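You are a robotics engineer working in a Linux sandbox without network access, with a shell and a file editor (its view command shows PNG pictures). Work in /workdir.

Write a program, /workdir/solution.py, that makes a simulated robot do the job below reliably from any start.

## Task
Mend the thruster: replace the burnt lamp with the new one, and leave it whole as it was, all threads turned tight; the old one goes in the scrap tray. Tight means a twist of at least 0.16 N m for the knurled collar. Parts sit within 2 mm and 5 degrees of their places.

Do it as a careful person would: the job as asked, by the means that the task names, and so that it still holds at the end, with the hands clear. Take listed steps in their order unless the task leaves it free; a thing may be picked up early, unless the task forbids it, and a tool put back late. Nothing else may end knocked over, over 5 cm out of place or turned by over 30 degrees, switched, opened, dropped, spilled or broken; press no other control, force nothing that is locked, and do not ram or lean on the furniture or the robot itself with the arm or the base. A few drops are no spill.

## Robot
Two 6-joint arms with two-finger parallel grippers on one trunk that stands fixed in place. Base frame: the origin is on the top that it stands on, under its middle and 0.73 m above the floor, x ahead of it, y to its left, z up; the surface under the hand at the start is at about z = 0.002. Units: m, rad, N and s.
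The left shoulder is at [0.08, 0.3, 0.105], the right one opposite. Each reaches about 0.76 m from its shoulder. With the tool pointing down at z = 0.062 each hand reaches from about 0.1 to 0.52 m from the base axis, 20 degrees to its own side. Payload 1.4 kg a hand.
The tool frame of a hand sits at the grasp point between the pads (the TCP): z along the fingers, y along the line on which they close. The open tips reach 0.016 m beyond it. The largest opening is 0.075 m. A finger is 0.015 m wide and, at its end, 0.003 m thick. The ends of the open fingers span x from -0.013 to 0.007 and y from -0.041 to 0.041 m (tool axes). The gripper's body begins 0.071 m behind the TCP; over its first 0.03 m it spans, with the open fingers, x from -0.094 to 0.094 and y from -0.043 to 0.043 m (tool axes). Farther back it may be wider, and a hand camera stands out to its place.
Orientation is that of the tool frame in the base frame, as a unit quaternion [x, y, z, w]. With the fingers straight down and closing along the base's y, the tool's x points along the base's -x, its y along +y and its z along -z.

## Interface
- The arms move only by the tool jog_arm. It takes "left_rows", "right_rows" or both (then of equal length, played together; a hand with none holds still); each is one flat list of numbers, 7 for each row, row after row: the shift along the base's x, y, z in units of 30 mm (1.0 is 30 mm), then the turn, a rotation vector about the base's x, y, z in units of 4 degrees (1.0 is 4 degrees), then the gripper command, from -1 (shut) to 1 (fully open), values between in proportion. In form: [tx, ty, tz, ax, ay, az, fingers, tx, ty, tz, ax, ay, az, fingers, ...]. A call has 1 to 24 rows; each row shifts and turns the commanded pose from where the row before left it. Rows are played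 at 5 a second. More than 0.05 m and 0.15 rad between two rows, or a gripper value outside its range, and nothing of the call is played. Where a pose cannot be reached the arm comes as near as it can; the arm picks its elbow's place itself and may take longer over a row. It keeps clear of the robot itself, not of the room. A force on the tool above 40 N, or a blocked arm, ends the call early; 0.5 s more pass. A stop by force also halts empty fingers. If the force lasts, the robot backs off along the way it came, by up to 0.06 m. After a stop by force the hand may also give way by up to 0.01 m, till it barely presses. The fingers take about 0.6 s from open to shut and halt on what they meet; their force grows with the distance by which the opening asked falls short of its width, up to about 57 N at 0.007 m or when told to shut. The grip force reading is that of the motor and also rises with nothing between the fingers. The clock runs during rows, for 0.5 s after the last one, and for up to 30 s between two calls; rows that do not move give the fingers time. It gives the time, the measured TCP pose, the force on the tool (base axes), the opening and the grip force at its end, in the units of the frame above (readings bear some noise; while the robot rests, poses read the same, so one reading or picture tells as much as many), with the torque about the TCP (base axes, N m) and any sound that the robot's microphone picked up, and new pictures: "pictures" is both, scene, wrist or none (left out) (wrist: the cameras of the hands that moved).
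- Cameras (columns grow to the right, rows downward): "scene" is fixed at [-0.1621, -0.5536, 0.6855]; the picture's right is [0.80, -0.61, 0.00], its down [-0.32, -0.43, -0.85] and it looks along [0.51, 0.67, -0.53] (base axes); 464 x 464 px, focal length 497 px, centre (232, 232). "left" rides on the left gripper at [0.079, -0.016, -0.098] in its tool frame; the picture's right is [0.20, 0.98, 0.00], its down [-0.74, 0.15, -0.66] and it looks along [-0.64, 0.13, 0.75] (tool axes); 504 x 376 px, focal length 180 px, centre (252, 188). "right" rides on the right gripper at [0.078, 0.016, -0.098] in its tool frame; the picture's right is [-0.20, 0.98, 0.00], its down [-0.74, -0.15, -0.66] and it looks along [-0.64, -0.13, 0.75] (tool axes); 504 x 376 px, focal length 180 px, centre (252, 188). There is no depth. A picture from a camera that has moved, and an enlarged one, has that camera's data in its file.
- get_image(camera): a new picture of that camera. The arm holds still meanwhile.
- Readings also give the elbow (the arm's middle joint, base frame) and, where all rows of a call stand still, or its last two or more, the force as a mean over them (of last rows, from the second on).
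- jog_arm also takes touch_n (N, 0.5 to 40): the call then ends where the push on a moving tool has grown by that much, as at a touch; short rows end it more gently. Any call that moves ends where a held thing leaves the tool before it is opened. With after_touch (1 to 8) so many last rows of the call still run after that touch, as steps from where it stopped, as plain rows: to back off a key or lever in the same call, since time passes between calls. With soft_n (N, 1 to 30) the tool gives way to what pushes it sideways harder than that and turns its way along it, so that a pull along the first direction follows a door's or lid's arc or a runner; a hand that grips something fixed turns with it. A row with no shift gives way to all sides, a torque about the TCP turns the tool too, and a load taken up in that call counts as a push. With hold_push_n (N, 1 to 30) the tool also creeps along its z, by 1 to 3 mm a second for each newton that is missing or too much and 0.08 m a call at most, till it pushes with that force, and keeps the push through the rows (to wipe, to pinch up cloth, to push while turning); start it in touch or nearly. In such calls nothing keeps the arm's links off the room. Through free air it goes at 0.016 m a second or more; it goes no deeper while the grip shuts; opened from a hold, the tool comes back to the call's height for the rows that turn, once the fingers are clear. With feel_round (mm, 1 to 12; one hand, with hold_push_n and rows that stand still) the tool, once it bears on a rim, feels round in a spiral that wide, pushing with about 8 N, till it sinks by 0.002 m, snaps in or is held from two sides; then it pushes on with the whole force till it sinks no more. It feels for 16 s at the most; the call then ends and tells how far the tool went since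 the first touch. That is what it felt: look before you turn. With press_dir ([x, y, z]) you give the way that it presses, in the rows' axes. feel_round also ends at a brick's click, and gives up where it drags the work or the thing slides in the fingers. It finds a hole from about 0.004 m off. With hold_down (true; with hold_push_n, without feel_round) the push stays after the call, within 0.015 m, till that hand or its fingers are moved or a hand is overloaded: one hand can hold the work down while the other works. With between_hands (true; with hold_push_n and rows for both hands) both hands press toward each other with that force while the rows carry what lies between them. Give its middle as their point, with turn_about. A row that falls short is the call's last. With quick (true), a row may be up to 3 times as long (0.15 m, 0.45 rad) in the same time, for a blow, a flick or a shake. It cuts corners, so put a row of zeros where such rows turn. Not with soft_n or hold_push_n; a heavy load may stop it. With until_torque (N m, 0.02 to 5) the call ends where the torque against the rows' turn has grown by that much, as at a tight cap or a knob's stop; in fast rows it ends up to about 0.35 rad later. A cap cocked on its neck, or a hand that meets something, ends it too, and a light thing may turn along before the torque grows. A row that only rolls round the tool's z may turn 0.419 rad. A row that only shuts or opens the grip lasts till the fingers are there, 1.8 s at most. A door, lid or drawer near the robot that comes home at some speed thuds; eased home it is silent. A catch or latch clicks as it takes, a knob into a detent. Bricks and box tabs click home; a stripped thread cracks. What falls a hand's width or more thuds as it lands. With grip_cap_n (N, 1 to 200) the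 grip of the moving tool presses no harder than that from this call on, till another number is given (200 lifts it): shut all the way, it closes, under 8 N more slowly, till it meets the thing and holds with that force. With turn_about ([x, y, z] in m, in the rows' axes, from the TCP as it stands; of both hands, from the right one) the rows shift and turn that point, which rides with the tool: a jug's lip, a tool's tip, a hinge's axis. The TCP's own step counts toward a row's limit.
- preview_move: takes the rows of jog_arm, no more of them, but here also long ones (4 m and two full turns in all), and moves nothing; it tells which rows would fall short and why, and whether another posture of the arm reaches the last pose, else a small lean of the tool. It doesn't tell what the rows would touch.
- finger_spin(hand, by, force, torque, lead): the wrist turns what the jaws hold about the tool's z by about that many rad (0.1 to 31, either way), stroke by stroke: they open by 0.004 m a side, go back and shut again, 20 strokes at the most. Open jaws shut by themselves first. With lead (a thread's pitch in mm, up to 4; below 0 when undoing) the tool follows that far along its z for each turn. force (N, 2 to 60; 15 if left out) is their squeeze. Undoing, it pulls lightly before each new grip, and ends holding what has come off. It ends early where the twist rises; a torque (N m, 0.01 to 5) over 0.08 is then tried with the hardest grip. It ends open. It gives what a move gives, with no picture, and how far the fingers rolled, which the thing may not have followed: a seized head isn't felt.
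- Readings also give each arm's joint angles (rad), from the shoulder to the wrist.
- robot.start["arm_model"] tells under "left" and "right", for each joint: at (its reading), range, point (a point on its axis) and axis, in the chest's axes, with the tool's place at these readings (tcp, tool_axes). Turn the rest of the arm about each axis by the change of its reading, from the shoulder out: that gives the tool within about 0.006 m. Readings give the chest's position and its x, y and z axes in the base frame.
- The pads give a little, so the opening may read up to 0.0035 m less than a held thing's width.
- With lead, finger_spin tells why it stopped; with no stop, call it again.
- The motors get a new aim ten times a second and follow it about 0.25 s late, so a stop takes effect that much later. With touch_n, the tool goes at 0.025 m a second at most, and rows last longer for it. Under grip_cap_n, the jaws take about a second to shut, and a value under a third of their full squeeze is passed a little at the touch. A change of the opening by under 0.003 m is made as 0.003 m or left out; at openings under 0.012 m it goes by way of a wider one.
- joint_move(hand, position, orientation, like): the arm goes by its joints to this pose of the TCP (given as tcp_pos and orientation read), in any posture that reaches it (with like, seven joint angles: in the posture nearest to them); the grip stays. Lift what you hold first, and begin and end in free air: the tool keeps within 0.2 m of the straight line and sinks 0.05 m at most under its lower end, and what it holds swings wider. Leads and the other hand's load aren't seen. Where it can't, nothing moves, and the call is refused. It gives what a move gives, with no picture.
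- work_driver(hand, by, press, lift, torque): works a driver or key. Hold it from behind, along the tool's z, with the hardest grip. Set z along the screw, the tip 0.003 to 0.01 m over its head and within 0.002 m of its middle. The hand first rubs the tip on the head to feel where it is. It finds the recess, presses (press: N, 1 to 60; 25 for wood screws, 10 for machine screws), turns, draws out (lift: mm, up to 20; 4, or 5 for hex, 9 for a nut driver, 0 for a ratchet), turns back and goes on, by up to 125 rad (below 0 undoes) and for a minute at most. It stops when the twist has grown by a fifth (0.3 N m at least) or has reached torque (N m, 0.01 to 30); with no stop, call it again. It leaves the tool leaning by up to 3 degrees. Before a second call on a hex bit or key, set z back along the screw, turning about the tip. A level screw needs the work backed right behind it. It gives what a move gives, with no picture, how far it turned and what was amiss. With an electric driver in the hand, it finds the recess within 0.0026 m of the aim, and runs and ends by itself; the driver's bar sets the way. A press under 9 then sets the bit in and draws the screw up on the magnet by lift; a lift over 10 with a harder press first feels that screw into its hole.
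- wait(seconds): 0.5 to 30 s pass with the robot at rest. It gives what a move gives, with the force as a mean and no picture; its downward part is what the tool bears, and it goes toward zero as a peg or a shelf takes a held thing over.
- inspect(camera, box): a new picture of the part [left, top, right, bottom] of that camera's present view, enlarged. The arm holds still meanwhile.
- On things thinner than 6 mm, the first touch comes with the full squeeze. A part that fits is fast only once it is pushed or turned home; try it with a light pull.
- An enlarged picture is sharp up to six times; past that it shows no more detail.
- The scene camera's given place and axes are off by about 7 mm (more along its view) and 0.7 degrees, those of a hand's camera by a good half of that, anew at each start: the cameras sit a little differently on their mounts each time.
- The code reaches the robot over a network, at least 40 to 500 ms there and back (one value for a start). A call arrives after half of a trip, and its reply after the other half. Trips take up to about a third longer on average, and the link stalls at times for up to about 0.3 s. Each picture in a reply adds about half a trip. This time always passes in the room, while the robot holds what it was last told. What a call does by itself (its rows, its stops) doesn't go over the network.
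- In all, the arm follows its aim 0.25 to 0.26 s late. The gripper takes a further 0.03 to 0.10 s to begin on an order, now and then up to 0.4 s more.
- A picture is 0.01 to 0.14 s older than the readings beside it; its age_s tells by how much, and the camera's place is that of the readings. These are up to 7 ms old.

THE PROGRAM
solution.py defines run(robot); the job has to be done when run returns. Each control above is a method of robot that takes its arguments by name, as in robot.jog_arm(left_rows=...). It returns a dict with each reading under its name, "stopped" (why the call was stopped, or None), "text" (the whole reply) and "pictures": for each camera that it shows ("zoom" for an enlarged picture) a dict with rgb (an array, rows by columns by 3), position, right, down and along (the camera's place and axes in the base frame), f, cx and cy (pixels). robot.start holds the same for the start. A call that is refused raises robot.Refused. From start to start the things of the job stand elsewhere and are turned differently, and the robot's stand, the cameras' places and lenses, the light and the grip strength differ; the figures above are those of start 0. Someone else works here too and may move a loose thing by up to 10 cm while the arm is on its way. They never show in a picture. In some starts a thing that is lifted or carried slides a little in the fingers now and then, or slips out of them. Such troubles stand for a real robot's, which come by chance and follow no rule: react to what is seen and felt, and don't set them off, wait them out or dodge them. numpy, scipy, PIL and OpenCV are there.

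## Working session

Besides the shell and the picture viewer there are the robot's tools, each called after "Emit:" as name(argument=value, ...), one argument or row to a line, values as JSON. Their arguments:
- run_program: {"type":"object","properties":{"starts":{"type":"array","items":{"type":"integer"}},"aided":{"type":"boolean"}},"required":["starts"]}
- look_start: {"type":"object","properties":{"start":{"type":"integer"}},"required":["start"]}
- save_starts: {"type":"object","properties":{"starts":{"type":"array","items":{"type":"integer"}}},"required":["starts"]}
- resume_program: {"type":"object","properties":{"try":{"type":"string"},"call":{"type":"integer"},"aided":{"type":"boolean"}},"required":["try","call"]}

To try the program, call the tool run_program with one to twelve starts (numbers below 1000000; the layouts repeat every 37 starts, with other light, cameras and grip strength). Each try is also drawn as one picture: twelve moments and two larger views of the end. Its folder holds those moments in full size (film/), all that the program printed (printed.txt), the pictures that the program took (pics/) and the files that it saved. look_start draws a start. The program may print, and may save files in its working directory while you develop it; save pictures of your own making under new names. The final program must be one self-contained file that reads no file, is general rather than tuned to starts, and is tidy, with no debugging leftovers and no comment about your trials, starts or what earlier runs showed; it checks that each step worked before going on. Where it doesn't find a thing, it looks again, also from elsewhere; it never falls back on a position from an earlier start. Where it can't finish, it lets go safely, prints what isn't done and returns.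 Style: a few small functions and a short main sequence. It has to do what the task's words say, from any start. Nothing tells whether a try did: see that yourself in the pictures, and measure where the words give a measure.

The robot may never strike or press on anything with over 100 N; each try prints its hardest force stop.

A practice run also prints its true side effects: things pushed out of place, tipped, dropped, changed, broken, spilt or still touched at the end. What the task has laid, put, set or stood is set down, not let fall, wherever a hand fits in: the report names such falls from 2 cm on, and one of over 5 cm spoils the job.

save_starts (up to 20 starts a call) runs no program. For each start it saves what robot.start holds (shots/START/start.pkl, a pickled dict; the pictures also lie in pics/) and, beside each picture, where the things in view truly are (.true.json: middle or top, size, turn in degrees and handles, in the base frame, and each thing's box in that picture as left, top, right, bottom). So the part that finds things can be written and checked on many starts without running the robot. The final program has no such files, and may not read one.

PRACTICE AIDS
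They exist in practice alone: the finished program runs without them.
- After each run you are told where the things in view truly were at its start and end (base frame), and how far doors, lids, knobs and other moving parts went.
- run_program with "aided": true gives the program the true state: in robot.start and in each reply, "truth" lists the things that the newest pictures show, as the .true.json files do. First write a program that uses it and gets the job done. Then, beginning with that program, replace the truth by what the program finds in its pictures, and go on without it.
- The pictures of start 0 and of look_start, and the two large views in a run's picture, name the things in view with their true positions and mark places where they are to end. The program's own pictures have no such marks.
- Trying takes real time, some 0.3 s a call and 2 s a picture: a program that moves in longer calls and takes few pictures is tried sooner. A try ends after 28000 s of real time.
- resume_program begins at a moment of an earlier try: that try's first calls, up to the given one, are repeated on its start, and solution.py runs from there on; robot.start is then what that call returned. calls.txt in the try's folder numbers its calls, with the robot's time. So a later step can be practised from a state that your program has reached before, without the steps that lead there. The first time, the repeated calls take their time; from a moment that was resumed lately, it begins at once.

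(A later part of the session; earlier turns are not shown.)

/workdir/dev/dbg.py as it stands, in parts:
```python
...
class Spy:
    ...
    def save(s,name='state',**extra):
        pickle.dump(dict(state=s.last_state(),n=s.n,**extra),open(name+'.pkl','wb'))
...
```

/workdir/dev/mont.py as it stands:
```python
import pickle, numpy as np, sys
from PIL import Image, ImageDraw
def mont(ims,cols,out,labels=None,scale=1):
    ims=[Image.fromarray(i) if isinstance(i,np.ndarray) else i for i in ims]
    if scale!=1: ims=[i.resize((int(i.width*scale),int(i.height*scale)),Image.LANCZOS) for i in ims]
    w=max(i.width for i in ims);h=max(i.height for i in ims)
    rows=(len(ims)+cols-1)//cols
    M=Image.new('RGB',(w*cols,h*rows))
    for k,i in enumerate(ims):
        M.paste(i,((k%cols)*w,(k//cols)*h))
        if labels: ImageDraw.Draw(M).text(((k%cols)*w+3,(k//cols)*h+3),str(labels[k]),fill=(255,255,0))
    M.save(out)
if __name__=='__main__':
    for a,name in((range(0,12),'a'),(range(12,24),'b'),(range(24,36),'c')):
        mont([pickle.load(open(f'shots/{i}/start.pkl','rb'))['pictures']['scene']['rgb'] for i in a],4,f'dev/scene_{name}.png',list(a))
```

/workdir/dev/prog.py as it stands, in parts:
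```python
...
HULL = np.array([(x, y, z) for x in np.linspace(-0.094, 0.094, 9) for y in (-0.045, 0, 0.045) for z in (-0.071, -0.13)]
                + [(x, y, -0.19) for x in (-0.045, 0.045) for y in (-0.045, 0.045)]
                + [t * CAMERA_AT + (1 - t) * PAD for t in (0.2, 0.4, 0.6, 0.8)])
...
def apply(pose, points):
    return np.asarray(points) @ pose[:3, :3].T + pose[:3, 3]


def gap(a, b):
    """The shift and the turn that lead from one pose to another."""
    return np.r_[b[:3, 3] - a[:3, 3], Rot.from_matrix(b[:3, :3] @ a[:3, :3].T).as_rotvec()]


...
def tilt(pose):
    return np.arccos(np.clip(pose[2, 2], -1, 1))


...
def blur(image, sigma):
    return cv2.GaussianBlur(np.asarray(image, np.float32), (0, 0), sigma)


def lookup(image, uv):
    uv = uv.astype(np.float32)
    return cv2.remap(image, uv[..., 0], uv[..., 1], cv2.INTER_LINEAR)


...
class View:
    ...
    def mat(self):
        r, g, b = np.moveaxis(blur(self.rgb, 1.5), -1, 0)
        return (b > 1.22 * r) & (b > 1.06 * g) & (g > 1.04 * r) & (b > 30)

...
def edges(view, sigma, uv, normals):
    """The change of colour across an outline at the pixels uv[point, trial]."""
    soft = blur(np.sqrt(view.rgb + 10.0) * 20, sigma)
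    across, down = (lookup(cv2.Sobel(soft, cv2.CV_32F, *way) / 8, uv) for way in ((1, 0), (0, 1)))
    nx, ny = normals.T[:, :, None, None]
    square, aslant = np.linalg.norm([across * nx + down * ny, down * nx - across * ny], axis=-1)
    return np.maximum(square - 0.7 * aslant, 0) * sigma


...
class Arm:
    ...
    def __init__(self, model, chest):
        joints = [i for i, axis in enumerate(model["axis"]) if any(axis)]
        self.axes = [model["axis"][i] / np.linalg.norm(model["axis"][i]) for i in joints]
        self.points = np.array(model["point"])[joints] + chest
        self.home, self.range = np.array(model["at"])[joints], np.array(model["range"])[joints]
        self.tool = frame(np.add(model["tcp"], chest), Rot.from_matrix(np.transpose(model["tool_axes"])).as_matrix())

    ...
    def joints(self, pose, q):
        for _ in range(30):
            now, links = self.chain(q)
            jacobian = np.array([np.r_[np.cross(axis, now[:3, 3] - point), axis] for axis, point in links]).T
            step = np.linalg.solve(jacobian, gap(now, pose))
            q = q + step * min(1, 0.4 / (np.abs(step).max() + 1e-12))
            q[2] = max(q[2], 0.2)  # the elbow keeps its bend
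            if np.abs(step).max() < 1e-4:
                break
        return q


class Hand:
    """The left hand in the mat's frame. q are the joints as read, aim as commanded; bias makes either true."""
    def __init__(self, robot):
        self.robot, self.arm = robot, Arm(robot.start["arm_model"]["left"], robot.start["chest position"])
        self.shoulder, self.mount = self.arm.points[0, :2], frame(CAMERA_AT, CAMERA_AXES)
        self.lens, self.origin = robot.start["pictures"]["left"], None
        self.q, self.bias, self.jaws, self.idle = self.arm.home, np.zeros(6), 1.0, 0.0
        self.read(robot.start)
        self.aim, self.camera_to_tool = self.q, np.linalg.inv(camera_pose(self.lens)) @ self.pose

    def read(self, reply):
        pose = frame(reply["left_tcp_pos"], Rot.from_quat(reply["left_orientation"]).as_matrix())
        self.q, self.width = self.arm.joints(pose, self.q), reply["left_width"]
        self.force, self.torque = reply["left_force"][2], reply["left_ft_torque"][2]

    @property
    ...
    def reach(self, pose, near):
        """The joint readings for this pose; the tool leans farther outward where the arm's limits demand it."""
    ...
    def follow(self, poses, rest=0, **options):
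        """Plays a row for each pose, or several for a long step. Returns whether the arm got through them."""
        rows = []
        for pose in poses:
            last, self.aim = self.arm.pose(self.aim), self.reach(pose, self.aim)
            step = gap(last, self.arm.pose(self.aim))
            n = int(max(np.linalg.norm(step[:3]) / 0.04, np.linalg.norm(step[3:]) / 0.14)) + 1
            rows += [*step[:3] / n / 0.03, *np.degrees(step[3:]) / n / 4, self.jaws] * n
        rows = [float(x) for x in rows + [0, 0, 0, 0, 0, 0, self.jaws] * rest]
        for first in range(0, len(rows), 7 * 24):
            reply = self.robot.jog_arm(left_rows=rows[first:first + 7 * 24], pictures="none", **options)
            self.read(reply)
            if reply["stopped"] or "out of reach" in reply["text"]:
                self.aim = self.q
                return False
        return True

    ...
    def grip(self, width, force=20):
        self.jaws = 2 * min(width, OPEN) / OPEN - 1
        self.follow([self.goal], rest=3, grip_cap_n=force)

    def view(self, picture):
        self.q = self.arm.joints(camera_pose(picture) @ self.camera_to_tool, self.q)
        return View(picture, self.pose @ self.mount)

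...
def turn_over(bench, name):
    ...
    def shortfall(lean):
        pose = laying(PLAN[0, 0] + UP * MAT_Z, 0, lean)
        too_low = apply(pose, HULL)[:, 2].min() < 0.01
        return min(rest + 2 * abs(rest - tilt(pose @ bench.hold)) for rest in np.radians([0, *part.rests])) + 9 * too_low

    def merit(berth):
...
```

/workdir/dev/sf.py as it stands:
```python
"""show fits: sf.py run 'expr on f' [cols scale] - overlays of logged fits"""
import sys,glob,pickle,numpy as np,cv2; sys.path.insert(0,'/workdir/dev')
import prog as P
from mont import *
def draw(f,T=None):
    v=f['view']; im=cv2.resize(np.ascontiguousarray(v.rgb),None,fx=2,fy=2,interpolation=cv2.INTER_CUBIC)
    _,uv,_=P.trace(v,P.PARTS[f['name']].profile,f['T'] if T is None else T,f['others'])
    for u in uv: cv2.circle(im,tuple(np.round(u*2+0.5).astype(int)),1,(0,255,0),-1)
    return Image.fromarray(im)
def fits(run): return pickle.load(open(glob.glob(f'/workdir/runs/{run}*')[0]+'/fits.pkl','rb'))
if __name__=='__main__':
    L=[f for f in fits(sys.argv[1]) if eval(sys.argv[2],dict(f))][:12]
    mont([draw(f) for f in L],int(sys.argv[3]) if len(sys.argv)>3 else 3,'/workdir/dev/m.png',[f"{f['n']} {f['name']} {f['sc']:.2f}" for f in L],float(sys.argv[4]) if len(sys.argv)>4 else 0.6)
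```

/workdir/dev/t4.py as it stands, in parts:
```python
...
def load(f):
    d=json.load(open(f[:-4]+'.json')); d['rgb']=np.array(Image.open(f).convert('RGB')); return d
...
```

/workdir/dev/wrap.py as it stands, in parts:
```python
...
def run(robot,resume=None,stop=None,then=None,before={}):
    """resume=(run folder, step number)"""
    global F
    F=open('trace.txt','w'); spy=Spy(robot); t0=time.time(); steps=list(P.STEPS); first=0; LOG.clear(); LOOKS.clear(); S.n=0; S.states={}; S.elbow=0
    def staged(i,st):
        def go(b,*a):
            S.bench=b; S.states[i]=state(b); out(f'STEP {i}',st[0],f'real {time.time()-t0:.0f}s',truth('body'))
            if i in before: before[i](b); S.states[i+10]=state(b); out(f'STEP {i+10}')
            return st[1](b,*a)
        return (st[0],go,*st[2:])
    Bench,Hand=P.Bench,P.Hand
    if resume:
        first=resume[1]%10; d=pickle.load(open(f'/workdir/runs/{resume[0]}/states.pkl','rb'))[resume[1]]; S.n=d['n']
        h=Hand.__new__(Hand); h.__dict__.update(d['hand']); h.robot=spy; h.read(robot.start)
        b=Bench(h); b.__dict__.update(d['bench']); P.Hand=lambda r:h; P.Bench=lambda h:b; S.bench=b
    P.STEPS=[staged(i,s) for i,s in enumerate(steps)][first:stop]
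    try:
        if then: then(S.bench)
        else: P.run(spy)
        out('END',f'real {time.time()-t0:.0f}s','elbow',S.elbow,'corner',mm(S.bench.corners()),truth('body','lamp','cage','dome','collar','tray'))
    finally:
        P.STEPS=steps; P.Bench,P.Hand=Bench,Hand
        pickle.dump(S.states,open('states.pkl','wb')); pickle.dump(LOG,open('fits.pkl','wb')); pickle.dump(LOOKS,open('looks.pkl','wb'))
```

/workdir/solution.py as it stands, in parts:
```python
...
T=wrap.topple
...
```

```bash
cd /workdir; python3 - <<'EOF'
p='dev/prog.py'; s=open(p).read()
def rep(a,b):
    global s
    assert s.count(a)==1,(s.count(a),a); s=s.replace(a,b)
rep("q[2] = max(q[2], 0.2)","q[2] = max(q[2], 0.5)")
rep('''        joints = [i for i, axis in enumerate(model["axis"]) if any(axis)]
        self.axes = [model["axis"][i] / np.linalg.norm(model["axis"][i]) for i in joints]
        self.points = np.array(model["point"])[joints] + chest
        self.home, self.range = np.array(model["at"])[joints], np.array(model["range"])[joints]
''','''        self.used = np.any(model["axis"], axis=1)
        axes, points, self.home, self.range = (np.array(model[key])[self.used] for key in ("axis", "point", "at", "range"))
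        self.axes, self.points = axes / np.linalg.norm(axes, axis=1, keepdims=True), points + chest
'''.replace('''        axes, points, self.home, self.range = (np.array(model[key])[self.used] for key in ("axis", "point", "at", "range"))
''','''        axes, points, self.home, self.range = (np.array(model[k])[self.used] for k in ("axis", "point", "at", "range"))
'''))
rep('''        self.q, self.width = self.arm.joints(pose, self.q), reply["left_width"]
        self.force, self.torque = reply["left_force"][2], reply["left_ft_torque"][2]
''','''        self.q = self.arm.joints(pose, np.array(reply["left_joint angles"])[self.arm.used])
        self.width, self.force, self.torque = reply["left_width"], reply["left_force"][2], reply["left_ft_torque"][2]
''')
rep('''        self.q, self.bias, self.jaws, self.idle = self.arm.home, np.zeros(6), 1.0, 0.0
''','''        self.bias, self.jaws, self.idle = np.zeros(6), 1.0, 0.0
''')
rep('''        rows = []
        for pose in poses:
            last, self.aim = self.arm.pose(self.aim), self.reach(pose, self.aim)
            step = gap(last, self.arm.pose(self.aim))
            n = int(max(np.linalg.norm(step[:3]) / 0.04, np.linalg.norm(step[3:]) / 0.14)) + 1
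            rows += [*step[:3] / n / 0.03, *np.degrees(step[3:]) / n / 4, self.jaws] * n
        rows = [float(x) for x in rows + [0, 0, 0, 0, 0, 0, self.jaws] * rest]
''','''        rows, aim = [], self.aim
        for pose in poses:
            last, aim = self.arm.pose(aim), self.reach(pose, aim)
            step = gap(last, self.arm.pose(aim))
            n = int(max(np.linalg.norm(step[:3]) / 0.04, np.linalg.norm(step[3:]) / 0.14)) + 1
            rows += [*step[:3] / n / 0.03, *np.degrees(step[3:]) / n / 4, self.jaws] * n
        rows, self.aim = [float(x) for x in rows + [0, 0, 0, 0, 0, 0, self.jaws] * rest], aim
''')
rep("self.follow([self.goal], rest=3, grip_cap_n=force)","self.follow([], rest=4, grip_cap_n=force)")
rep('''        too_low = apply(pose, HULL)[:, 2].min() < 0.01
        return min(rest + 2 * abs(rest - tilt(pose @ bench.hold)) for rest in np.radians([0, *part.rests])) + 9 * too_low
''','''        rests, too_low = np.radians([0, *part.rests]), apply(pose, HULL)[:, 2].min() < 0.01
        return min(rests + 2 * abs(rests - tilt(pose @ bench.hold))) + 9 * too_low
''')
open(p,'w').write(s)
p='dev/wrap.py'; s=open(p).read()
rep("h.robot=spy; h.read(robot.start)","h.robot=spy; h.arm.used=np.array([1,1,0,1,1,1,1],bool); h.read(robot.start)")
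open(p,'w').write(s)
EOF
cat > dev/t25.py <<'EOF'
import sys,pickle,numpy as np
sys.path.insert(0,'/workdir/dev')
import prog as P
np.set_printoptions(precision=3,suppress=True,linewidth=200)
d=pickle.load(open('runs/029_start6/states.pkl','rb'))[6]
h=P.Hand.__new__(P.Hand); h.__dict__.update(d['hand']); A=h.arm
r=np.random.default_rng(0); bad=0;n=0
while n<1500:
    q=r.uniform([-.6,-.3,.75,-.3,.7,-1.9],[1.2,1.3,2.4,1.52,2.45,1.9]); T=A.pose(q)
    if T[2,2]>-.6 or not 0<T[2,3]<.22 or np.hypot(T[0,3]-.06,T[1,3]-.3)<.12: continue
    n+=1; e=A.joints(T,A.home)-q
    if np.abs(e).max()>.01: bad+=1; print(q,e) if bad<8 else 0
print(bad,n)
s=pickle.load(open(sorted(__import__('glob').glob('shots/*/start.pkl'))[0],'rb'))
H=P.Hand(type('R',(),dict(start=s))); print(H.q,H.arm.range.shape)
EOF
python3 dev/t25.py; awk 'length>120{print FILENAME": "FNR}' dev/prog.py
```

```text
0 1500
[0.006 0.45  1.31  1.402 1.567 0.006] (6, 2)
```

```bash
cd /workdir; cat > solution.py <<'EOF'
import sys; sys.path.insert(0,'/workdir/dev')
import wrap
T=wrap.topple
def run(robot): wrap.run(robot,resume=('029_start6',6),before={6:lambda b:T(b,'cage',2),7:lambda b:T(b,'dome',1,-50),8:lambda b:T(b,'collar',2)})
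EOF
```

```text
(no output)
```

Emit:
resume_program(
  try="029_start6",
  call=462,
  aided=true,
)

```text
start 6: the program ran to its end; ended at 999 s after 291 calls; force stops 1, the hardest at 40 N; side effects: none; picture: runs/030_start6/film.png
truly, at the start (base frame, m): thruster body middle [0.409, 0.114, 0.058], turned -71.0 degrees; lamp middle [0.306, 0.143, 0.012], turned -130.0 degrees; thruster dome middle [0.409, 0.114, 0.132], turned -71.0 degrees; knurled collar middle [0.409, 0.114, 0.114], turned -71.0 degrees; scrap top [0.3, 0.283, 0.006], turned -90.0 degrees; landing leg middle [0.441, -0.263, 0.044], turned 180.0 degrees; landing leg middle [0.441, -0.219, 0.044], turned -180.0 degrees; white fuel tank middle [0.34, -0.262, 0.024], turned -90.0 degrees; scrap tray middle [0.3, 0.283, 0.013], turned -90.0 degrees; landing leg middle [0.441, -0.175, 0.044], turned -180.0 degrees; orange fuel tank middle [0.34, -0.202, 0.024], turned -90.0 degrees; moon base middle [0.37, -0.412, 0.037], turned -90.0 degrees; orange fuel tank middle [0.27, -0.262, 0.024], turned -90.0 degrees; landing leg middle [0.441, -0.131, 0.044], turned -180.0 degrees; leaflet middle [0.644, 0.183, 0.133], turned -90.0 degrees; leaflet middle [0.644, -0.442, 0.133], turned -90.0 degrees
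truly, at the end (base frame, m): thruster body middle [0.409, 0.114, 0.058], turned -71.0 degrees; lamp middle [0.409, 0.114, 0.115], turned -96.0 degrees; vane cage middle [0.326, 0.138, 0.013], turned -54.0 degrees; thruster dome middle [0.41, 0.243, 0.02], turned -52.0 degrees; knurled collar middle [0.321, 0.033, 0.01], turned -37.0 degrees; burnt lamp middle [0.303, 0.284, 0.016], turned -45.0 degrees; scrap top [0.3, 0.283, 0.006], turned -90.0 degrees; landing leg middle [0.441, -0.263, 0.044], turned 180.0 degrees; landing leg middle [0.441, -0.219, 0.044], turned -180.0 degrees; white fuel tank middle [0.34, -0.262, 0.024], turned -90.0 degrees; landing leg middle [0.441, -0.175, 0.044], turned -180.0 degrees; orange fuel tank middle [0.34, -0.202, 0.024], turned -90.0 degrees; moon base middle [0.37, -0.412, 0.037], turned -90.0 degrees; orange fuel tank middle [0.27, -0.262, 0.024], turned -90.0 degrees; landing leg middle [0.441, -0.131, 0.044], turned -180.0 degrees; white fuel tank middle [0.28, -0.137, 0.024], turned -90.0 degrees
Once more: the cage lay toppled.
Once more: the fingers haven't shut on the cage.
Once more: the cage lay toppled.
Can't put the cage back: something is in the way of the cage. Not done: put the cage back; put the dome back; screw the collar tight
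Can't set the part down: the arm was stopped on its way.
```

```bash
cd /workdir; grep -v "look True" runs/030_start6/trace.txt | sed 's/ burnt lamp.*//' | cut -c1-200
```

```text
[462] STEP 6 put the cage back real 0s thruster body[0.409, 0.114, 0.058]y-71t0
[462] TOPPLE cage 2
[462]    dev grasp ease 8.0
[468]    fit cage [460.2 320.1   2.6] d[-0.3  0.2  0.6] tilt1@-39 sc1.00 
[471]    fit cage [460.2 320.2   2.6] d[-0.   0.1 -0. ] tilt2@-51 sc0.98 
[474]    fit cage [460.3 320.3   2.1] d[ 0.1  0.1 -0.5] tilt2@-54 sc0.97 
[482]    settle 8 [0.6 0.7 5.7] (-0.6,1.4,0.3|0) (-0.2,0.3,-2.5|0) (-0.6,0.1,-2.0|0) (-1.6,0.0,-1.2|-0) (1.0,-1.0,1.7|0) (0.9,-0.8,1.5|-1) (-0.3,-0.8,0.8|0) (-0.1,-0.3,0.5|0) [ 0.1 -0.1 -0.1]
[483]   shut_on cage w0.0293 T0.0 vane cage[0.471, 0.313, 0.013]y-41t0
[493]    steer 10 left -0.7 (-0.7,0.4,-32.9|-1) (-0.2,1.0,-29.2|0) (0.3,0.1,-24.1|0) (-0.3,0.2,-20.5|0) (-0.2,0.4,-15.7|0) (-0.7,0.5,-10.5|-0) (0.6,-0.3,-5.5|-1) (0.5,0.7,-3.0|-0) (0.4,0.1,-1.2|-0) (-
[494]    fit cage [460.5 320.7  38.2] d[0.5 0.3 0.3] tilt2@-77 sc0.68 hold[-14.5   0.4  20.7][37.8  0.1]
[494]    spin 0 at [250. 110.   2.] ease 25.0
[498]    set_down [250. 110.   2.] 90 40
[504]    fit cage [256.1 113.2  33. ] d[0.3 0.8 0.5] tilt81@-134 sc0.85 hold[-15.5   0.8  20.9][41.  -0.8]
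[512]    steer 8 left 1.2 (0.3,-3.0,13.2|1) (-0.5,-0.6,6.7|1) (-0.3,-1.2,4.7|-0) (-0.1,0.4,2.5|0) (-0.7,0.0,1.4|3) (-0.1,0.7,1.2|2) (0.0,0.4,1.2|4) (0.0,0.3,1.2|4)
[513]   let_go cage w0.0422 T0.0 vane cage[0.241, 0.083, 0.013]y-166t166
[516]    fit cage [248.4 108.7  15.1] d[-9.3 -9.2 -2. ] tilt89@-133 sc0.24 
[516]    fit cage [229.8  89.8  21.2] x66 tilt82@58 sc0.29 
[521]    fit cage [392.8  57.2   2. ] d[  4.8 -12.8   0. ]  sc0.21 
[521]    fit cage [381.9  87.8  24.6] x31 tilt89@-133 sc0.33 
[522]    fit cage [420.3 176.8   2. ] d[6.3 4.8 0. ]  sc0.19 
[522]    fit cage [421.9 179.4  23.3] x31 tilt89@-162 sc0.26 
[526]    fit cage [231.1  94.1   2. ] d[-2.9  6.1  0. ]  sc0.21 
[526]    fit cage [230.1  91.1  24.9] x31 tilt166@27 sc0.76 
[526]    dev grasp ease 25.0
[532]    fit cage [231.2  90.9  23.9] d[ 1.1 -0.2 -1. ] tilt166@28 sc0.77 
[535]    fit cage [231.5  91.1  23.7] d[ 0.3  0.2 -0.2] tilt167@29 sc0.76 
[538]    fit cage [231.5  91.   23.6] d[-0.1 -0.1 -0.1] tilt166@29 sc0.75 
[542]   shut_on cage w0.0295 T-0.01 vane cage[0.244, 0.082, 0.013]y-163t166
[551]    steer 9 left -0.8 (0.6,1.2,-32.6|-1) (0.4,0.4,-27.1|-1) (0.1,-0.1,-22.1|-0) (-0.8,0.1,-17.0|-2) (-0.4,-0.1,-12.3|-0) (0.2,-0.7,-6.2|-0) (-0.1,0.6,-4.7|-1) (0.2,-0.6,-1.1|0) (0.1,0.5,0.8|-1)
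[552]    fit cage [231.6  88.1  59.2] d[-0.  -3.4 -0.2] tilt166@22 sc0.70 hold[-4.1  0.9  4.8][-26.1  -3.1]
[552]    spin 0 at [270. 180.   2.] ease 25.0
[557]    set_down [270. 180.   2.] -90 -40
[563]    fit cage [266.2 176.3  37.1] d[-0.  -0.   0.2] tilt166@66 sc0.62 hold[-4.   0.9  4.7][-26.2  -3.4]
[571]    steer 8 left 2.5 (-2.5,1.7,10.7|-0) (-2.2,1.5,4.9|-0) (-0.5,1.1,2.9|1) (-0.5,1.1,2.8|1) (-0.3,1.1,2.6|3) (-0.6,1.1,2.6|2) (-0.5,1.1,2.4|5) (-0.5,1.1,2.5|3)
[572]   let_go cage w0.0422 T-0.01 vane cage[0.281, 0.172, 0.013]y-113t166
[575]    fit cage [271.1 176.9  23.6] d[ 1.8 -0.6  0.3] tilt166@82 sc0.79 
[575] TOPPLED vane cage[0.281, 0.172, 0.013]y-113t166
[575] STEP 16
[581]    fit cage [273.8 175.4   2. ] d[-0.2 -0.6  0. ]  sc0.24 
[581]    fit cage [270.7 177.3  24.8] x31 tilt166@82 sc0.77 
[581]    grasp across [271.6 182.7  28.3] z [-0.1 -0.3 -0.9] ease 25.0 vane cage[0.281, 0.172, 0.013]y-113t166
[587]    fit cage [271.2 177.   23.8] d[ 0.5 -0.3 -1. ] tilt166@83 sc0.68 
[590]    fit cage [271.1 176.9  23.7] d[-0.1 -0.1 -0.1] tilt166@83 sc0.68 
[593]    fit cage [271.  176.9  23.7] d[-0. -0. -0.] tilt166@82 sc0.61 
[597]   shut_on cage w0.029 T-0.01 vane cage[0.282, 0.172, 0.013]y-113t166
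[606]    steer 9 left -1.3 (-1.4,0.9,-32.3|-0) (-0.7,0.3,-27.1|-1) (0.4,-0.1,-22.0|-0) (0.0,0.0,-16.9|0) (0.3,0.8,-11.1|-1) (-0.5,0.2,-7.9|0) (0.5,0.6,-2.2|-1) (-0.0,-0.7,-0.9|-0) (0.0,-0.1,1.3|-1)
[607]    fit cage [272.2 176.1  59.8] d[ 1.1 -0.6 -0.1] tilt165@82 sc0.55 hold[-3.9  0.5  3.7][34.6 -0.5]
[607]    spin -15 at [270. 110.   2.] ease 25.0
[611]    set_down [270. 110.   2.] -80 -40
[616]    fit cage [260.3  98.8  31.5] d[-0.1  0.   0.3] tilt105@58 sc0.47 hold[-3.7  0.4  3.4][34.8 -0.6]
[616]    fit cage [260.3  98.7  31.4] x35 tilt105@58 sc0.48 hold[-3.7  0.4  3.5][34.8 -0.6]
[625]    steer 9 left 2.5 (-2.1,1.0,8.3|-0) (-1.4,0.3,4.3|1) (-0.7,0.7,2.9|0) (-1.0,0.4,2.7|2) (-0.7,0.8,2.7|2) (-0.4,0.9,2.7|3) (-0.4,0.9,2.6|3) (-0.5,0.9,2.4|5) (-0.3,1.0,2.5|6)
[626]   let_go cage w0.0418 T-0.08 vane cage[0.291, 0.119, 0.013]y-140t166
[629]    fit cage [262.  107.4  15.7] d[-2.2  6.8 -1.3] tilt90@59 sc0.14 
[629]    fit cage [267.5  98.6  23.7] x66 tilt86@0 sc0.48 
[629]    grasp across [272.5  98.7  35.1] z [ 0.2 -0.  -1. ] ease 17.2 vane cage[0.291, 0.119, 0.013]y-140t166
[636]    fit cage [254.  105.8  26.6] d[-13.5   7.2   2.9] tilt85@-0 sc0.19 
[636]    fit cage [259.9 105.8  21.7] x35 tilt65@-0 sc0.47 
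[639]    fit cage [257.1 107.2  23.6] d[-2.8  1.3  1.8] tilt63@-1 sc0.21 
[639]    fit cage [258.3 107.2  19.2] x35 tilt55@0 sc0.74 
[642]    fit cage [258.1 107.3  17.5] d[-0.3  0.1 -1.7] tilt55@1 sc0.22 
[642]    fit cage [261.9 103.   24.3] x35 tilt41@0 sc0.43 
[647]    settle 5 [-5.   7.9  2.8] (-7.1,7.1,0.2|2) (-5.4,6.0,0.9|6) (-6.1,2.6,1.2|7) (-4.8,2.9,1.3|8) (-4.2,2.5,1.5|11) [-0.6 -0.9  0.3]
[654]    fit cage [285.2 116.9   2. ] d[-2.8  4.9  0. ]  sc0.26 
[654]    fit cage [285.1 113.1  24.6] x31 tilt167@65 sc0.74 
[654]    grasp across [288.5 119.4  27.3] z [-0.2 -0.4 -0.9] ease 19.9 vane cage[0.296, 0.108, 0.013]y-159t166
[660]    fit cage [286.1 113.5  23.8] d[ 1.   0.4 -0.7] tilt166@67 sc0.70 
[663]    fit cage [286.  113.5  23.6] d[-0.1 -0.  -0.2] tilt166@67 sc0.71 
[666]    fit cage [286.1 113.7  23.6] d[0.1 0.2 0. ] tilt167@67 sc0.70 
[674]    settle 8 [0.8 0.1 4.2] (1.0,0.5,-0.3|0) (-0.4,-0.3,-1.2|-0) (-0.3,0.3,-1.6|-0) (-0.4,-0.0,-2.0|0) (-1.1,1.1,-1.3|0) (0.4,-0.6,0.8|-0) (0.8,-0.3,0.7|-0) (-0.1,0.1,1.0|-0) [0.1 0.  0. ]
[675]   shut_on cage w0.029 T0.03 vane cage[0.298, 0.109, 0.013]y-159t166
[684]    steer 9 left -0.5 (-0.6,1.0,-32.6|-2) (-0.7,-0.3,-27.2|0) (-0.2,-0.3,-21.6|0) (-0.1,-0.1,-16.7|-0) (0.2,0.4,-11.8|-1) (0.8,-0.4,-6.7|-0) (-0.1,-0.1,-3.8|-0) (-0.2,0.1,-2.1|-1) (0.4,0.2,0.5|-1
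[685]    fit cage [286.7 113.8  59.5] d[ 0.2 -0.1  0.4] tilt166@61 sc0.72 hold[-4.   0.5  5.9][44.2 -0.2]
[685]    spin -15 at [270. 110.   2.] ease 25.0
[689]    set_down [270. 110.   2.] -80 -40
[694]    fit cage [259.8 101.6  27.9] d[-0.2  0.   0.6] tilt95@58 sc0.52 hold[-3.6  0.3  5.4][44.4 -0.2]
[694]    fit cage [259.8 101.6  27.9] x35 tilt95@58 sc0.52 hold[-3.6  0.3  5.4][44.4 -0.2]
[702]    steer 8 left 3.1 (-2.8,2.9,7.4|1) (-2.2,1.7,3.7|-0) (-1.2,0.9,3.5|-1) (-0.9,0.9,3.5|2) (-0.9,0.9,3.3|1) (-0.5,0.8,3.2|3) (-0.7,0.5,3.2|2) (-0.4,0.8,3.1|4)
[703]   let_go cage w0.0418 T0.02 vane cage[0.277, 0.102, 0.017]y148t90
[706]    fit cage [260.8 100.5  17.2] d[-3.3 -0.2  0.2] tilt90@58 sc0.63 
[706]    grasp across [267.5 111.   26.7] z [-0.3 -0.4 -0.9] ease 25.0 vane cage[0.276, 0.103, 0.017]y148t90
[712]    fit cage [260.8 100.6  17.1] d[-0.   0.1 -0.2] tilt91@58 sc0.90 
[715]    fit cage [260.6 100.2  16.8] d[-0.1 -0.4 -0.2] tilt91@58 sc0.87 
[718]    fit cage [260.7 100.3  16.8] d[ 0.   0.1 -0. ] tilt91@58 sc0.85 
[720]   shut_on cage w0.0295 T0.0 vane cage[0.276, 0.103, 0.017]y148t90
[730]    steer 10 left -1.7 (-1.5,0.9,-33.7|0) (0.0,0.1,-28.1|0) (0.1,0.4,-23.1|0) (0.6,0.8,-17.4|-0) (0.3,-0.5,-13.4|0) (-0.7,-0.0,-8.7|-1) (-0.5,-0.5,-2.9|-0) (-0.2,-0.2,-1.8|-1) (-0.1,-0.3,-0.1|-1)
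[731]    fit cage [260.6 100.5  54.1] d[-0.1  0.1  0.6] tilt91@58 sc0.74 hold[-6.6  0.9 12.9][60.7 -1.7]
[731]    spin 0 at [260. 120.   2.] ease 25.0
[735]    set_down [260. 120.   2.] 80 -40
[741]    fit cage [272.9 130.2  23.4] d[-0.  -0.2  0.3] tilt20@-140 sc0.86 hold[-6.3  0.7 12.8][60.1 -1.4]
[744]    steer 3 left 15.6 (10.6,5.9,16.6|7) (8.7,2.4,15.9|7) (6.6,1.4,15.6|7)
[744]    spin 0 at [260. 180.   2.] ease 25.0
[748]    spin 0 at [260. 180.   2.] ease 25.0
[748]    set_down [260. 180.   2.] 0 None
[751]   !! jog_arm: stopped in row 7 (left hand): the force on the tool passed its limit at 40 N (the readings are from after the stop); the commanded pose is now the measured one stopped in row 7 (le
[753] END real 258s elbow 0.3199 corner [[152. -96.]
 [574. 438.]] thruster body[0.409, 0.114, 0.058]y-71t0 lamp[0.409, 0.114, 0.115]y-96t0 vane cage[0.326, 0.138, 0.013]y-54t166 thruster dome[0.41, 0.243, 0.02]y-52t0 knurled collar[0.321, 0.033, 0.01]y
```

```bash
cd /workdir; ls runs/030_start6/film; ls runs/030_start6/pics | tail -12; grep -E "^(73[5-9]|74[0-9]|75[0-3]) " runs/030_start6/calls.txt | tr '\n' ';'; grep -E "^\[(73[5-9]|74[0-9]|75[0-3])\]" runs/030_start6/trace.txt | grep -E "look|!!" | cut -c1-500
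```

```text
00_356s.png
01_395s.png
02_445s.png
03_469s.png
04_523s.png
05_581s.png
06_645s.png
07_716s.png
08_794s.png
09_837s.png
10_928s.png
11_999s.png
776_zoom.json
776_zoom.png
789_zoom.json
789_zoom.png
793_left.json
793_left.png
798_left.json
798_left.png
799_zoom.json
799_zoom.png
807_left.json
807_left.png
735 964.9 s get_image;736 967.5 s jog_arm;737 968.5 s jog_arm;738 973.0 s jog_arm;739 975.0 s jog_arm;740 975.1 s get_image;741 975.5 s inspect;742 976.6 s jog_arm;743 977.4 s jog_arm;744 978.2 s jog_arm;745 981.0 s jog_arm;746 984.5 s jog_arm;747 986.1 s jog_arm;748 986.2 s get_image;749 988.5 s jog_arm;750 991.6 s jog_arm;751 993.5 s jog_arm;752 995.1 s jog_arm;753 998.8 s jog_arm;[735]    look True [-5.7 -6.8  2.7] [-0.7  0.  -0.5] bias [-0.3 -3.1  3.1  1.4  0.5  6.2]
[740]    look True [ 8.6  6.5 -7. ] [-0.2 -0.8  0.6] bias [-1.9 -1.8  2.3  0.5  0.9  5.2]
[748]    look True [-7.9 -1.   4.3] [-0.7  0.5 -0.7] bias [-1.3 -3.2  2.3  2.  -0.1  5.4]
[751]   !! jog_arm: stopped in row 7 (left hand): the force on the tool passed its limit at 40 N (the readings are from after the stop); the commanded pose is now the measured one stopped in row 7 (left hand): the force on the tool passed its limit at 40 N (the readings are from after the stop); the commanded pose is now the measured one w 0.0293
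```

View /workdir/runs/030_start6/film.png

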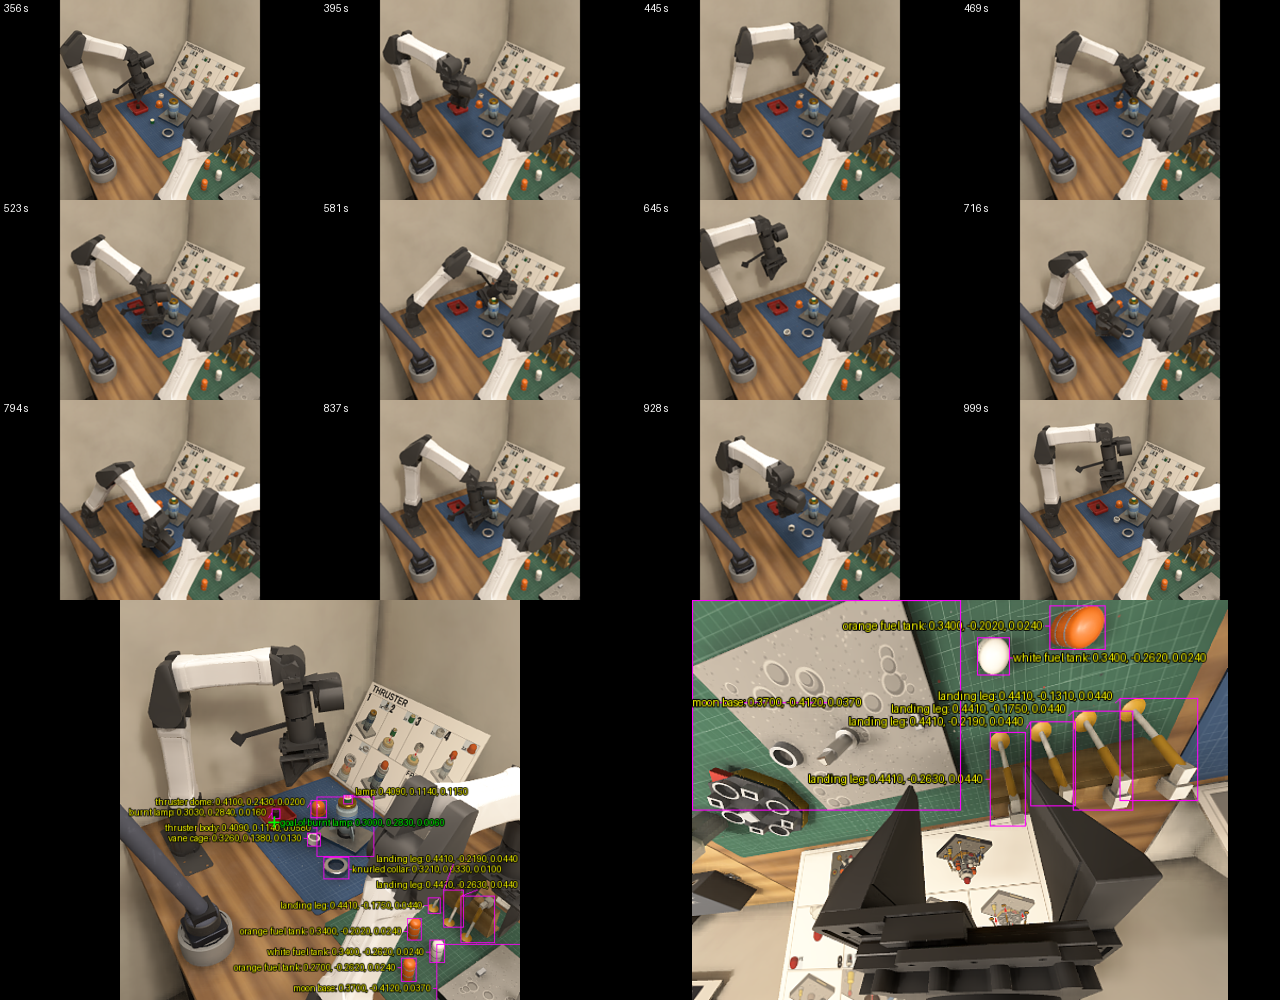

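```bash
cd /workdir; python3 - <<'EOF'
from PIL import Image
ims=[Image.open(f'runs/030_start6/film/{n}') for n in('11_999s.png','06_645s.png','09_837s.png')]
print(ims[0].size)
W=ims[0].size[0]/400
bs=[(90,40,290,240),(0,0,200,200),(90,80,290,280)]
o=Image.new('RGB',(1500,500))
for i,(im,b) in enumerate(zip(ims,bs)): o.paste(im.crop([int(x*W) for x in b]).resize((500,500),Image.LANCZOS).point(lambda v:255*(v/255)**.6),(500*i,0))
o.save('dev/m.png')
EOF
```

```text
(640, 400)
```

View /workdir/dev/m.png

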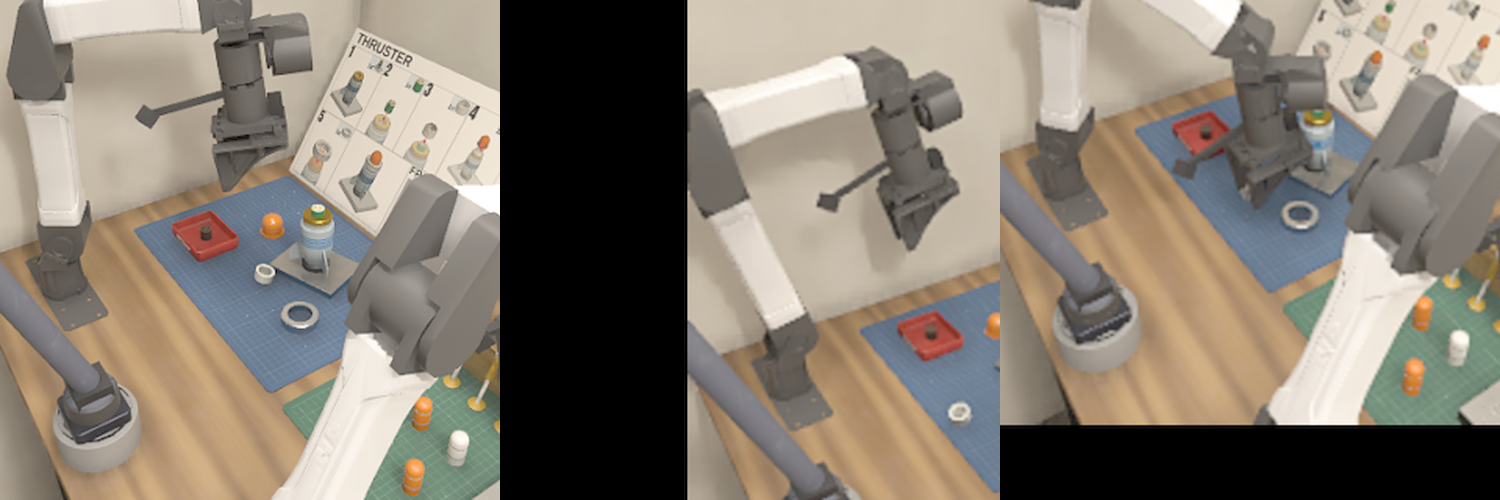

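```bash
cd /workdir; cat dev/rf.py; python3 dev/sf.py 030_start6 'n in (629,636,639,642) and len(guesses)>1' 4 0.7
```

```text
"""refit logged fits: rf.py run 'expr'"""
import sys,time; sys.path.insert(0,'/workdir/dev')
from sf import *
np.set_printoptions(precision=1,suppress=True)
conv=lambda p:next(v.profile for v in P.PARTS.values() if abs(v.profile[:,0].max()-p[:,0].max())<2e-4 and abs(v.profile[:,1].max()-p[:,1].max())<2e-4)
D={}
for run in sys.argv[1].split(','):
  seen=set()
  for f in fits(run):
    if not eval(sys.argv[2],dict(f)) or f['n'] in seen: continue
    seen.add(f['n']); oth=[(conv(p),T) for p,T in f['others']]; pr=P.PARTS[f['name']].profile
    t=time.time(); T,sc=P.fit_part(f['view'],pr,[f['guess']],f['reach'],oth,f['loose'])
    if f['loose'] and sc<0.55: T,sc=max((T,sc),P.fit_part(f['view'],pr,P.jostled(f['guess'],f['tool'][:3,1]),f['reach'],oth,True),key=P.SHARE)
    d=(T[:3,3]-f['T'][:3,3])*1e3; u=f['T'][:2,3]-f['view'].pose[:2,3]
    if f['sc']>0.45: D.setdefault((f['name'],f['held']==f['name']),[]).append([d[:2]@u/np.linalg.norm(u),d[2],sc-f['sc']])
    if abs(sc-f['sc'])>0.08 or (sc>0.4 and np.abs(d).max()>0.8): print(run,f['n'],f['name'],f"{f['sc']:.2f}->{sc:.2f}",T[:3,3]*1e3,d,round(np.degrees(P.tilt(T))),f'{time.time()-t:.2f}s')
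for k,v in D.items(): print(k,len(v),[round(float(x),2) for x in np.median(v,0)])
```

View /workdir/dev/m.png

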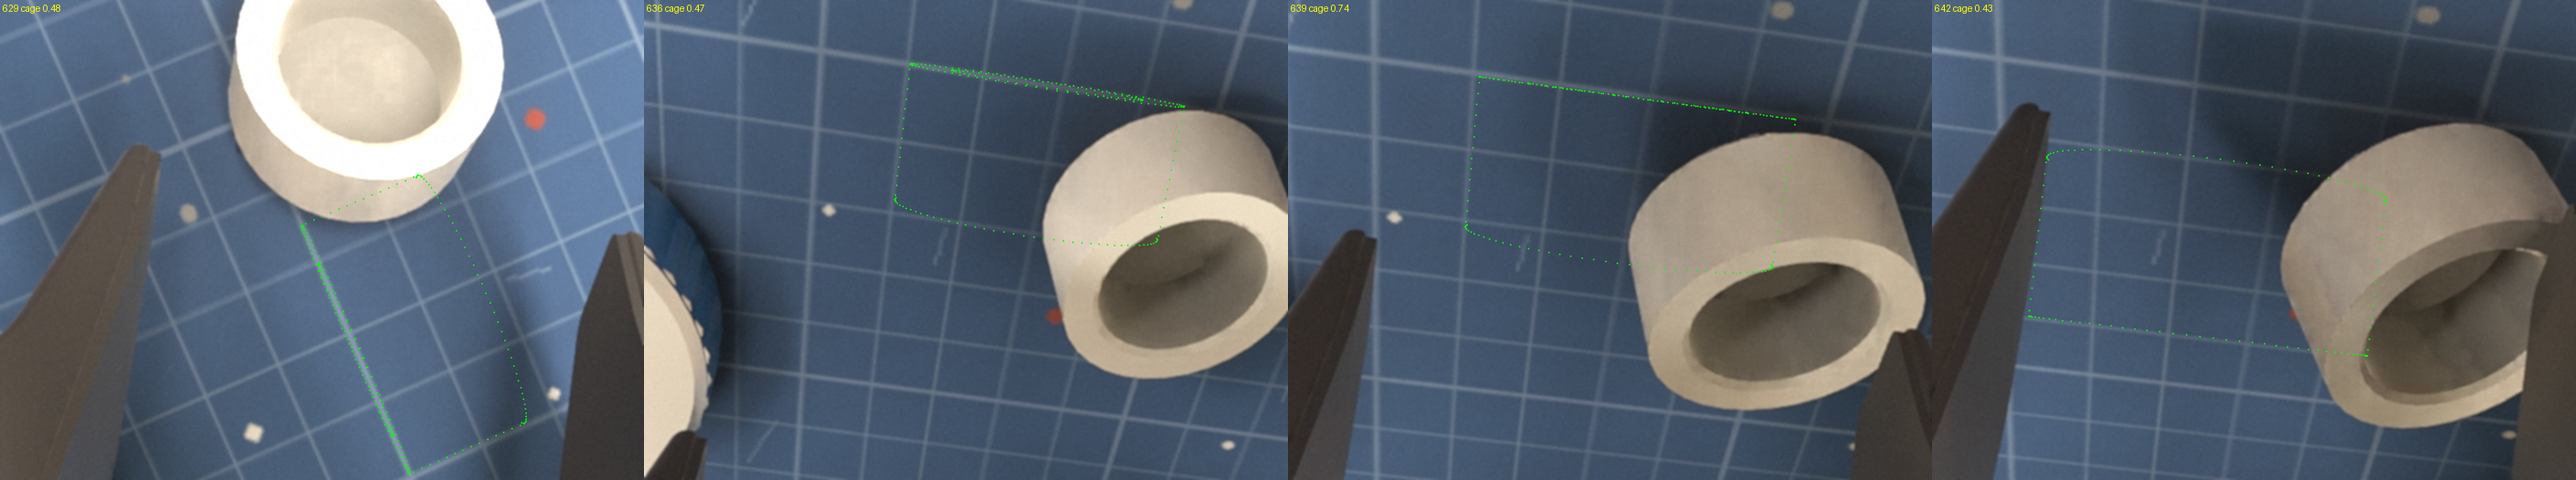

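```bash
cd /workdir; python3 - <<'EOF'
p='dev/prog.py'; s=open(p).read()
def rep(a,b):
    global s
    assert s.count(a)==1,(s.count(a),a); s=s.replace(a,b)
rep('''    """The change of colour across an outline at the pixels uv[point, trial]."""
    soft = blur(np.sqrt(view.rgb + 10.0) * 20, sigma)
''','''    """The change of colour across an outline at the pixels uv[point, trial]; the mat's ruling doesn't count."""
    soft = blur(np.sqrt(view.rgb + 10.0) * 20, sigma)
    amid_mat = cv2.erode(cv2.dilate(np.float32(view.mat()), np.ones((9, 9))), np.ones((19, 19)))
''')
rep("    return np.maximum(square - 0.7 * aslant, 0) * sigma\n","    return np.maximum(square - 0.7 * aslant, 0) * sigma * (1 - lookup(amid_mat, uv))\n")
open(p,'w').write(s)
EOF
time python3 dev/rf.py 030_start6,029_start6,028_start6 'True' 2>&1 | tail -60
```

```text
030_start6 522 cage 0.19->0.10 [415.2 165.8   2. ] [ -5.1 -10.9   0. ] 0 0.48s
029_start6 308 new lamp 0.47->0.65 [296.7 149.8   0.4] [ 0.1 -0.  -1.1] 2 4.55s
029_start6 433 new lamp 0.48->0.52 [247.7  95.9  38.4] [-0.5  0.4  0.8] 0 5.04s
028_start6 359 new lamp 0.38->0.41 [457.9 314.8   2. ] [ 6.9 -7.6  0. ] 0 0.45s
028_start6 364 new lamp 0.44->0.45 [467.5 315.8   1. ] [  4.8 -10.9  -0.6] 24 5.34s
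028_start6 367 new lamp 0.49->0.55 [468.3 315.6  -3.2] [2.3 0.2 0.4] 17 3.49s
('cage', False) 18 [0.0, 0.0, 0.0]
('cage', True) 10 [0.0, 0.0, 0.0]
('new lamp', False) 26 [0.0, 0.0, 0.0]
('new lamp', True) 10 [0.0, 0.0, 0.0]
('neck', False) 2 [0.0, 0.0, 0.0]
real	2m11.559s
user	1m58.707s
sys	0m19.265s
```

```bash
cd /workdir; sed -i 's/if f\[.loose.\] and sc<0.55/if f["loose"] and sc<0.4/' dev/rf.py; (python3 dev/rf.py 027_start2,027_start9,027_start13 'True' > /tmp/a.txt 2>&1 &) ; python3 dev/rf.py 027_start4,027_start10,027_start15 'True' 2>&1 | tail -30; sleep 20; cat /tmp/a.txt
```

```text
027_start4 455 collar 0.80->0.71 [380.3 191.8  31.9] [ 0. -0. -0.] 1 0.43s
027_start10 156 collar 0.73->0.65 [350.7 170.5   2. ] [ 0. -0.  0.] 0 0.79s
027_start10 253 burnt lamp 0.46->0.56 [420.1 266.6 105.7] [0.1 0.1 0. ] 0 0.21s
027_start10 289 burnt lamp 0.50->0.59 [302.1 393.2   6.5] [ 0.1 -0.1  0. ] 0 0.27s
027_start10 470 collar 0.73->0.65 [350.5 170.5   2.2] [-0. -0.  0.] 0 0.62s
027_start10 473 collar 0.77->0.67 [350.6 170.5   2.1] [ 0.1 -0.  -0. ] 0 0.76s
027_start10 476 collar 0.79->0.70 [350.6 170.5   2.2] [ 0. -0. -0.] 0 0.52s
027_start10 482 collar 0.79->0.70 [349.9 171.9  32.7] [ 0. -0. -0.] 1 0.49s
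027_start15 140 collar 0.81->0.70 [392.9 181.   25. ] [ 0. -0. -0.] 1 0.47s
027_start15 153 collar 0.81->0.70 [390.  180.1   2. ] [0. 0. 0.] 0 0.40s
027_start15 251 burnt lamp 0.59->0.68 [338.3  61.9 105.7] [ 0. -0.  0.] 0 0.33s
027_start15 257 burnt lamp 0.52->0.61 [338.2  61.9 105.7] [-0.  0.  0.] 0 0.28s
027_start15 289 burnt lamp 0.54->0.65 [303.4 272.    6.5] [ 0. -0.  0.] 0 0.22s
027_start15 373 cage 0.28->0.00 [469.8 141.5   2. ] [15.1 -3.6 -0. ] 0 5.32s
027_start15 491 collar 0.79->0.69 [389.9 180.1   2.2] [-0.  0.  0.] 0 0.75s
027_start15 494 collar 0.83->0.71 [389.9 180.1   2.2] [-0.  0.  0.] 0 0.52s
027_start15 497 collar 0.86->0.75 [389.9 180.1   2.1] [ 0. -0. -0.] 0 0.52s
027_start15 501 collar 0.80->0.71 [389.4 182.   32. ] [-0. -0.  0.] 1 0.58s
('head', False) 3 [0.0, 0.0, 0.0]
('new lamp', False) 15 [-0.46, 0.53, -0.0]
('collar', False) 75 [-0.0, 0.0, -0.01]
('collar', True) 13 [0.01, -0.0, -0.02]
('dome', False) 24 [0.0, 0.0, 0.0]
('dome', True) 12 [-0.0, -0.0, -0.0]
('cage', False) 25 [0.0, 0.0, 0.0]
('cage', True) 12 [-0.0, 0.0, -0.0]
('burnt lamp', False) 12 [0.04, 0.0, 0.09]
('burnt lamp', True) 6 [-0.54, 0.51, -0.0]
('new lamp', True) 8 [-0.53, 0.51, 0.02]
('neck', False) 22 [0.0, 0.0, 0.0]
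```

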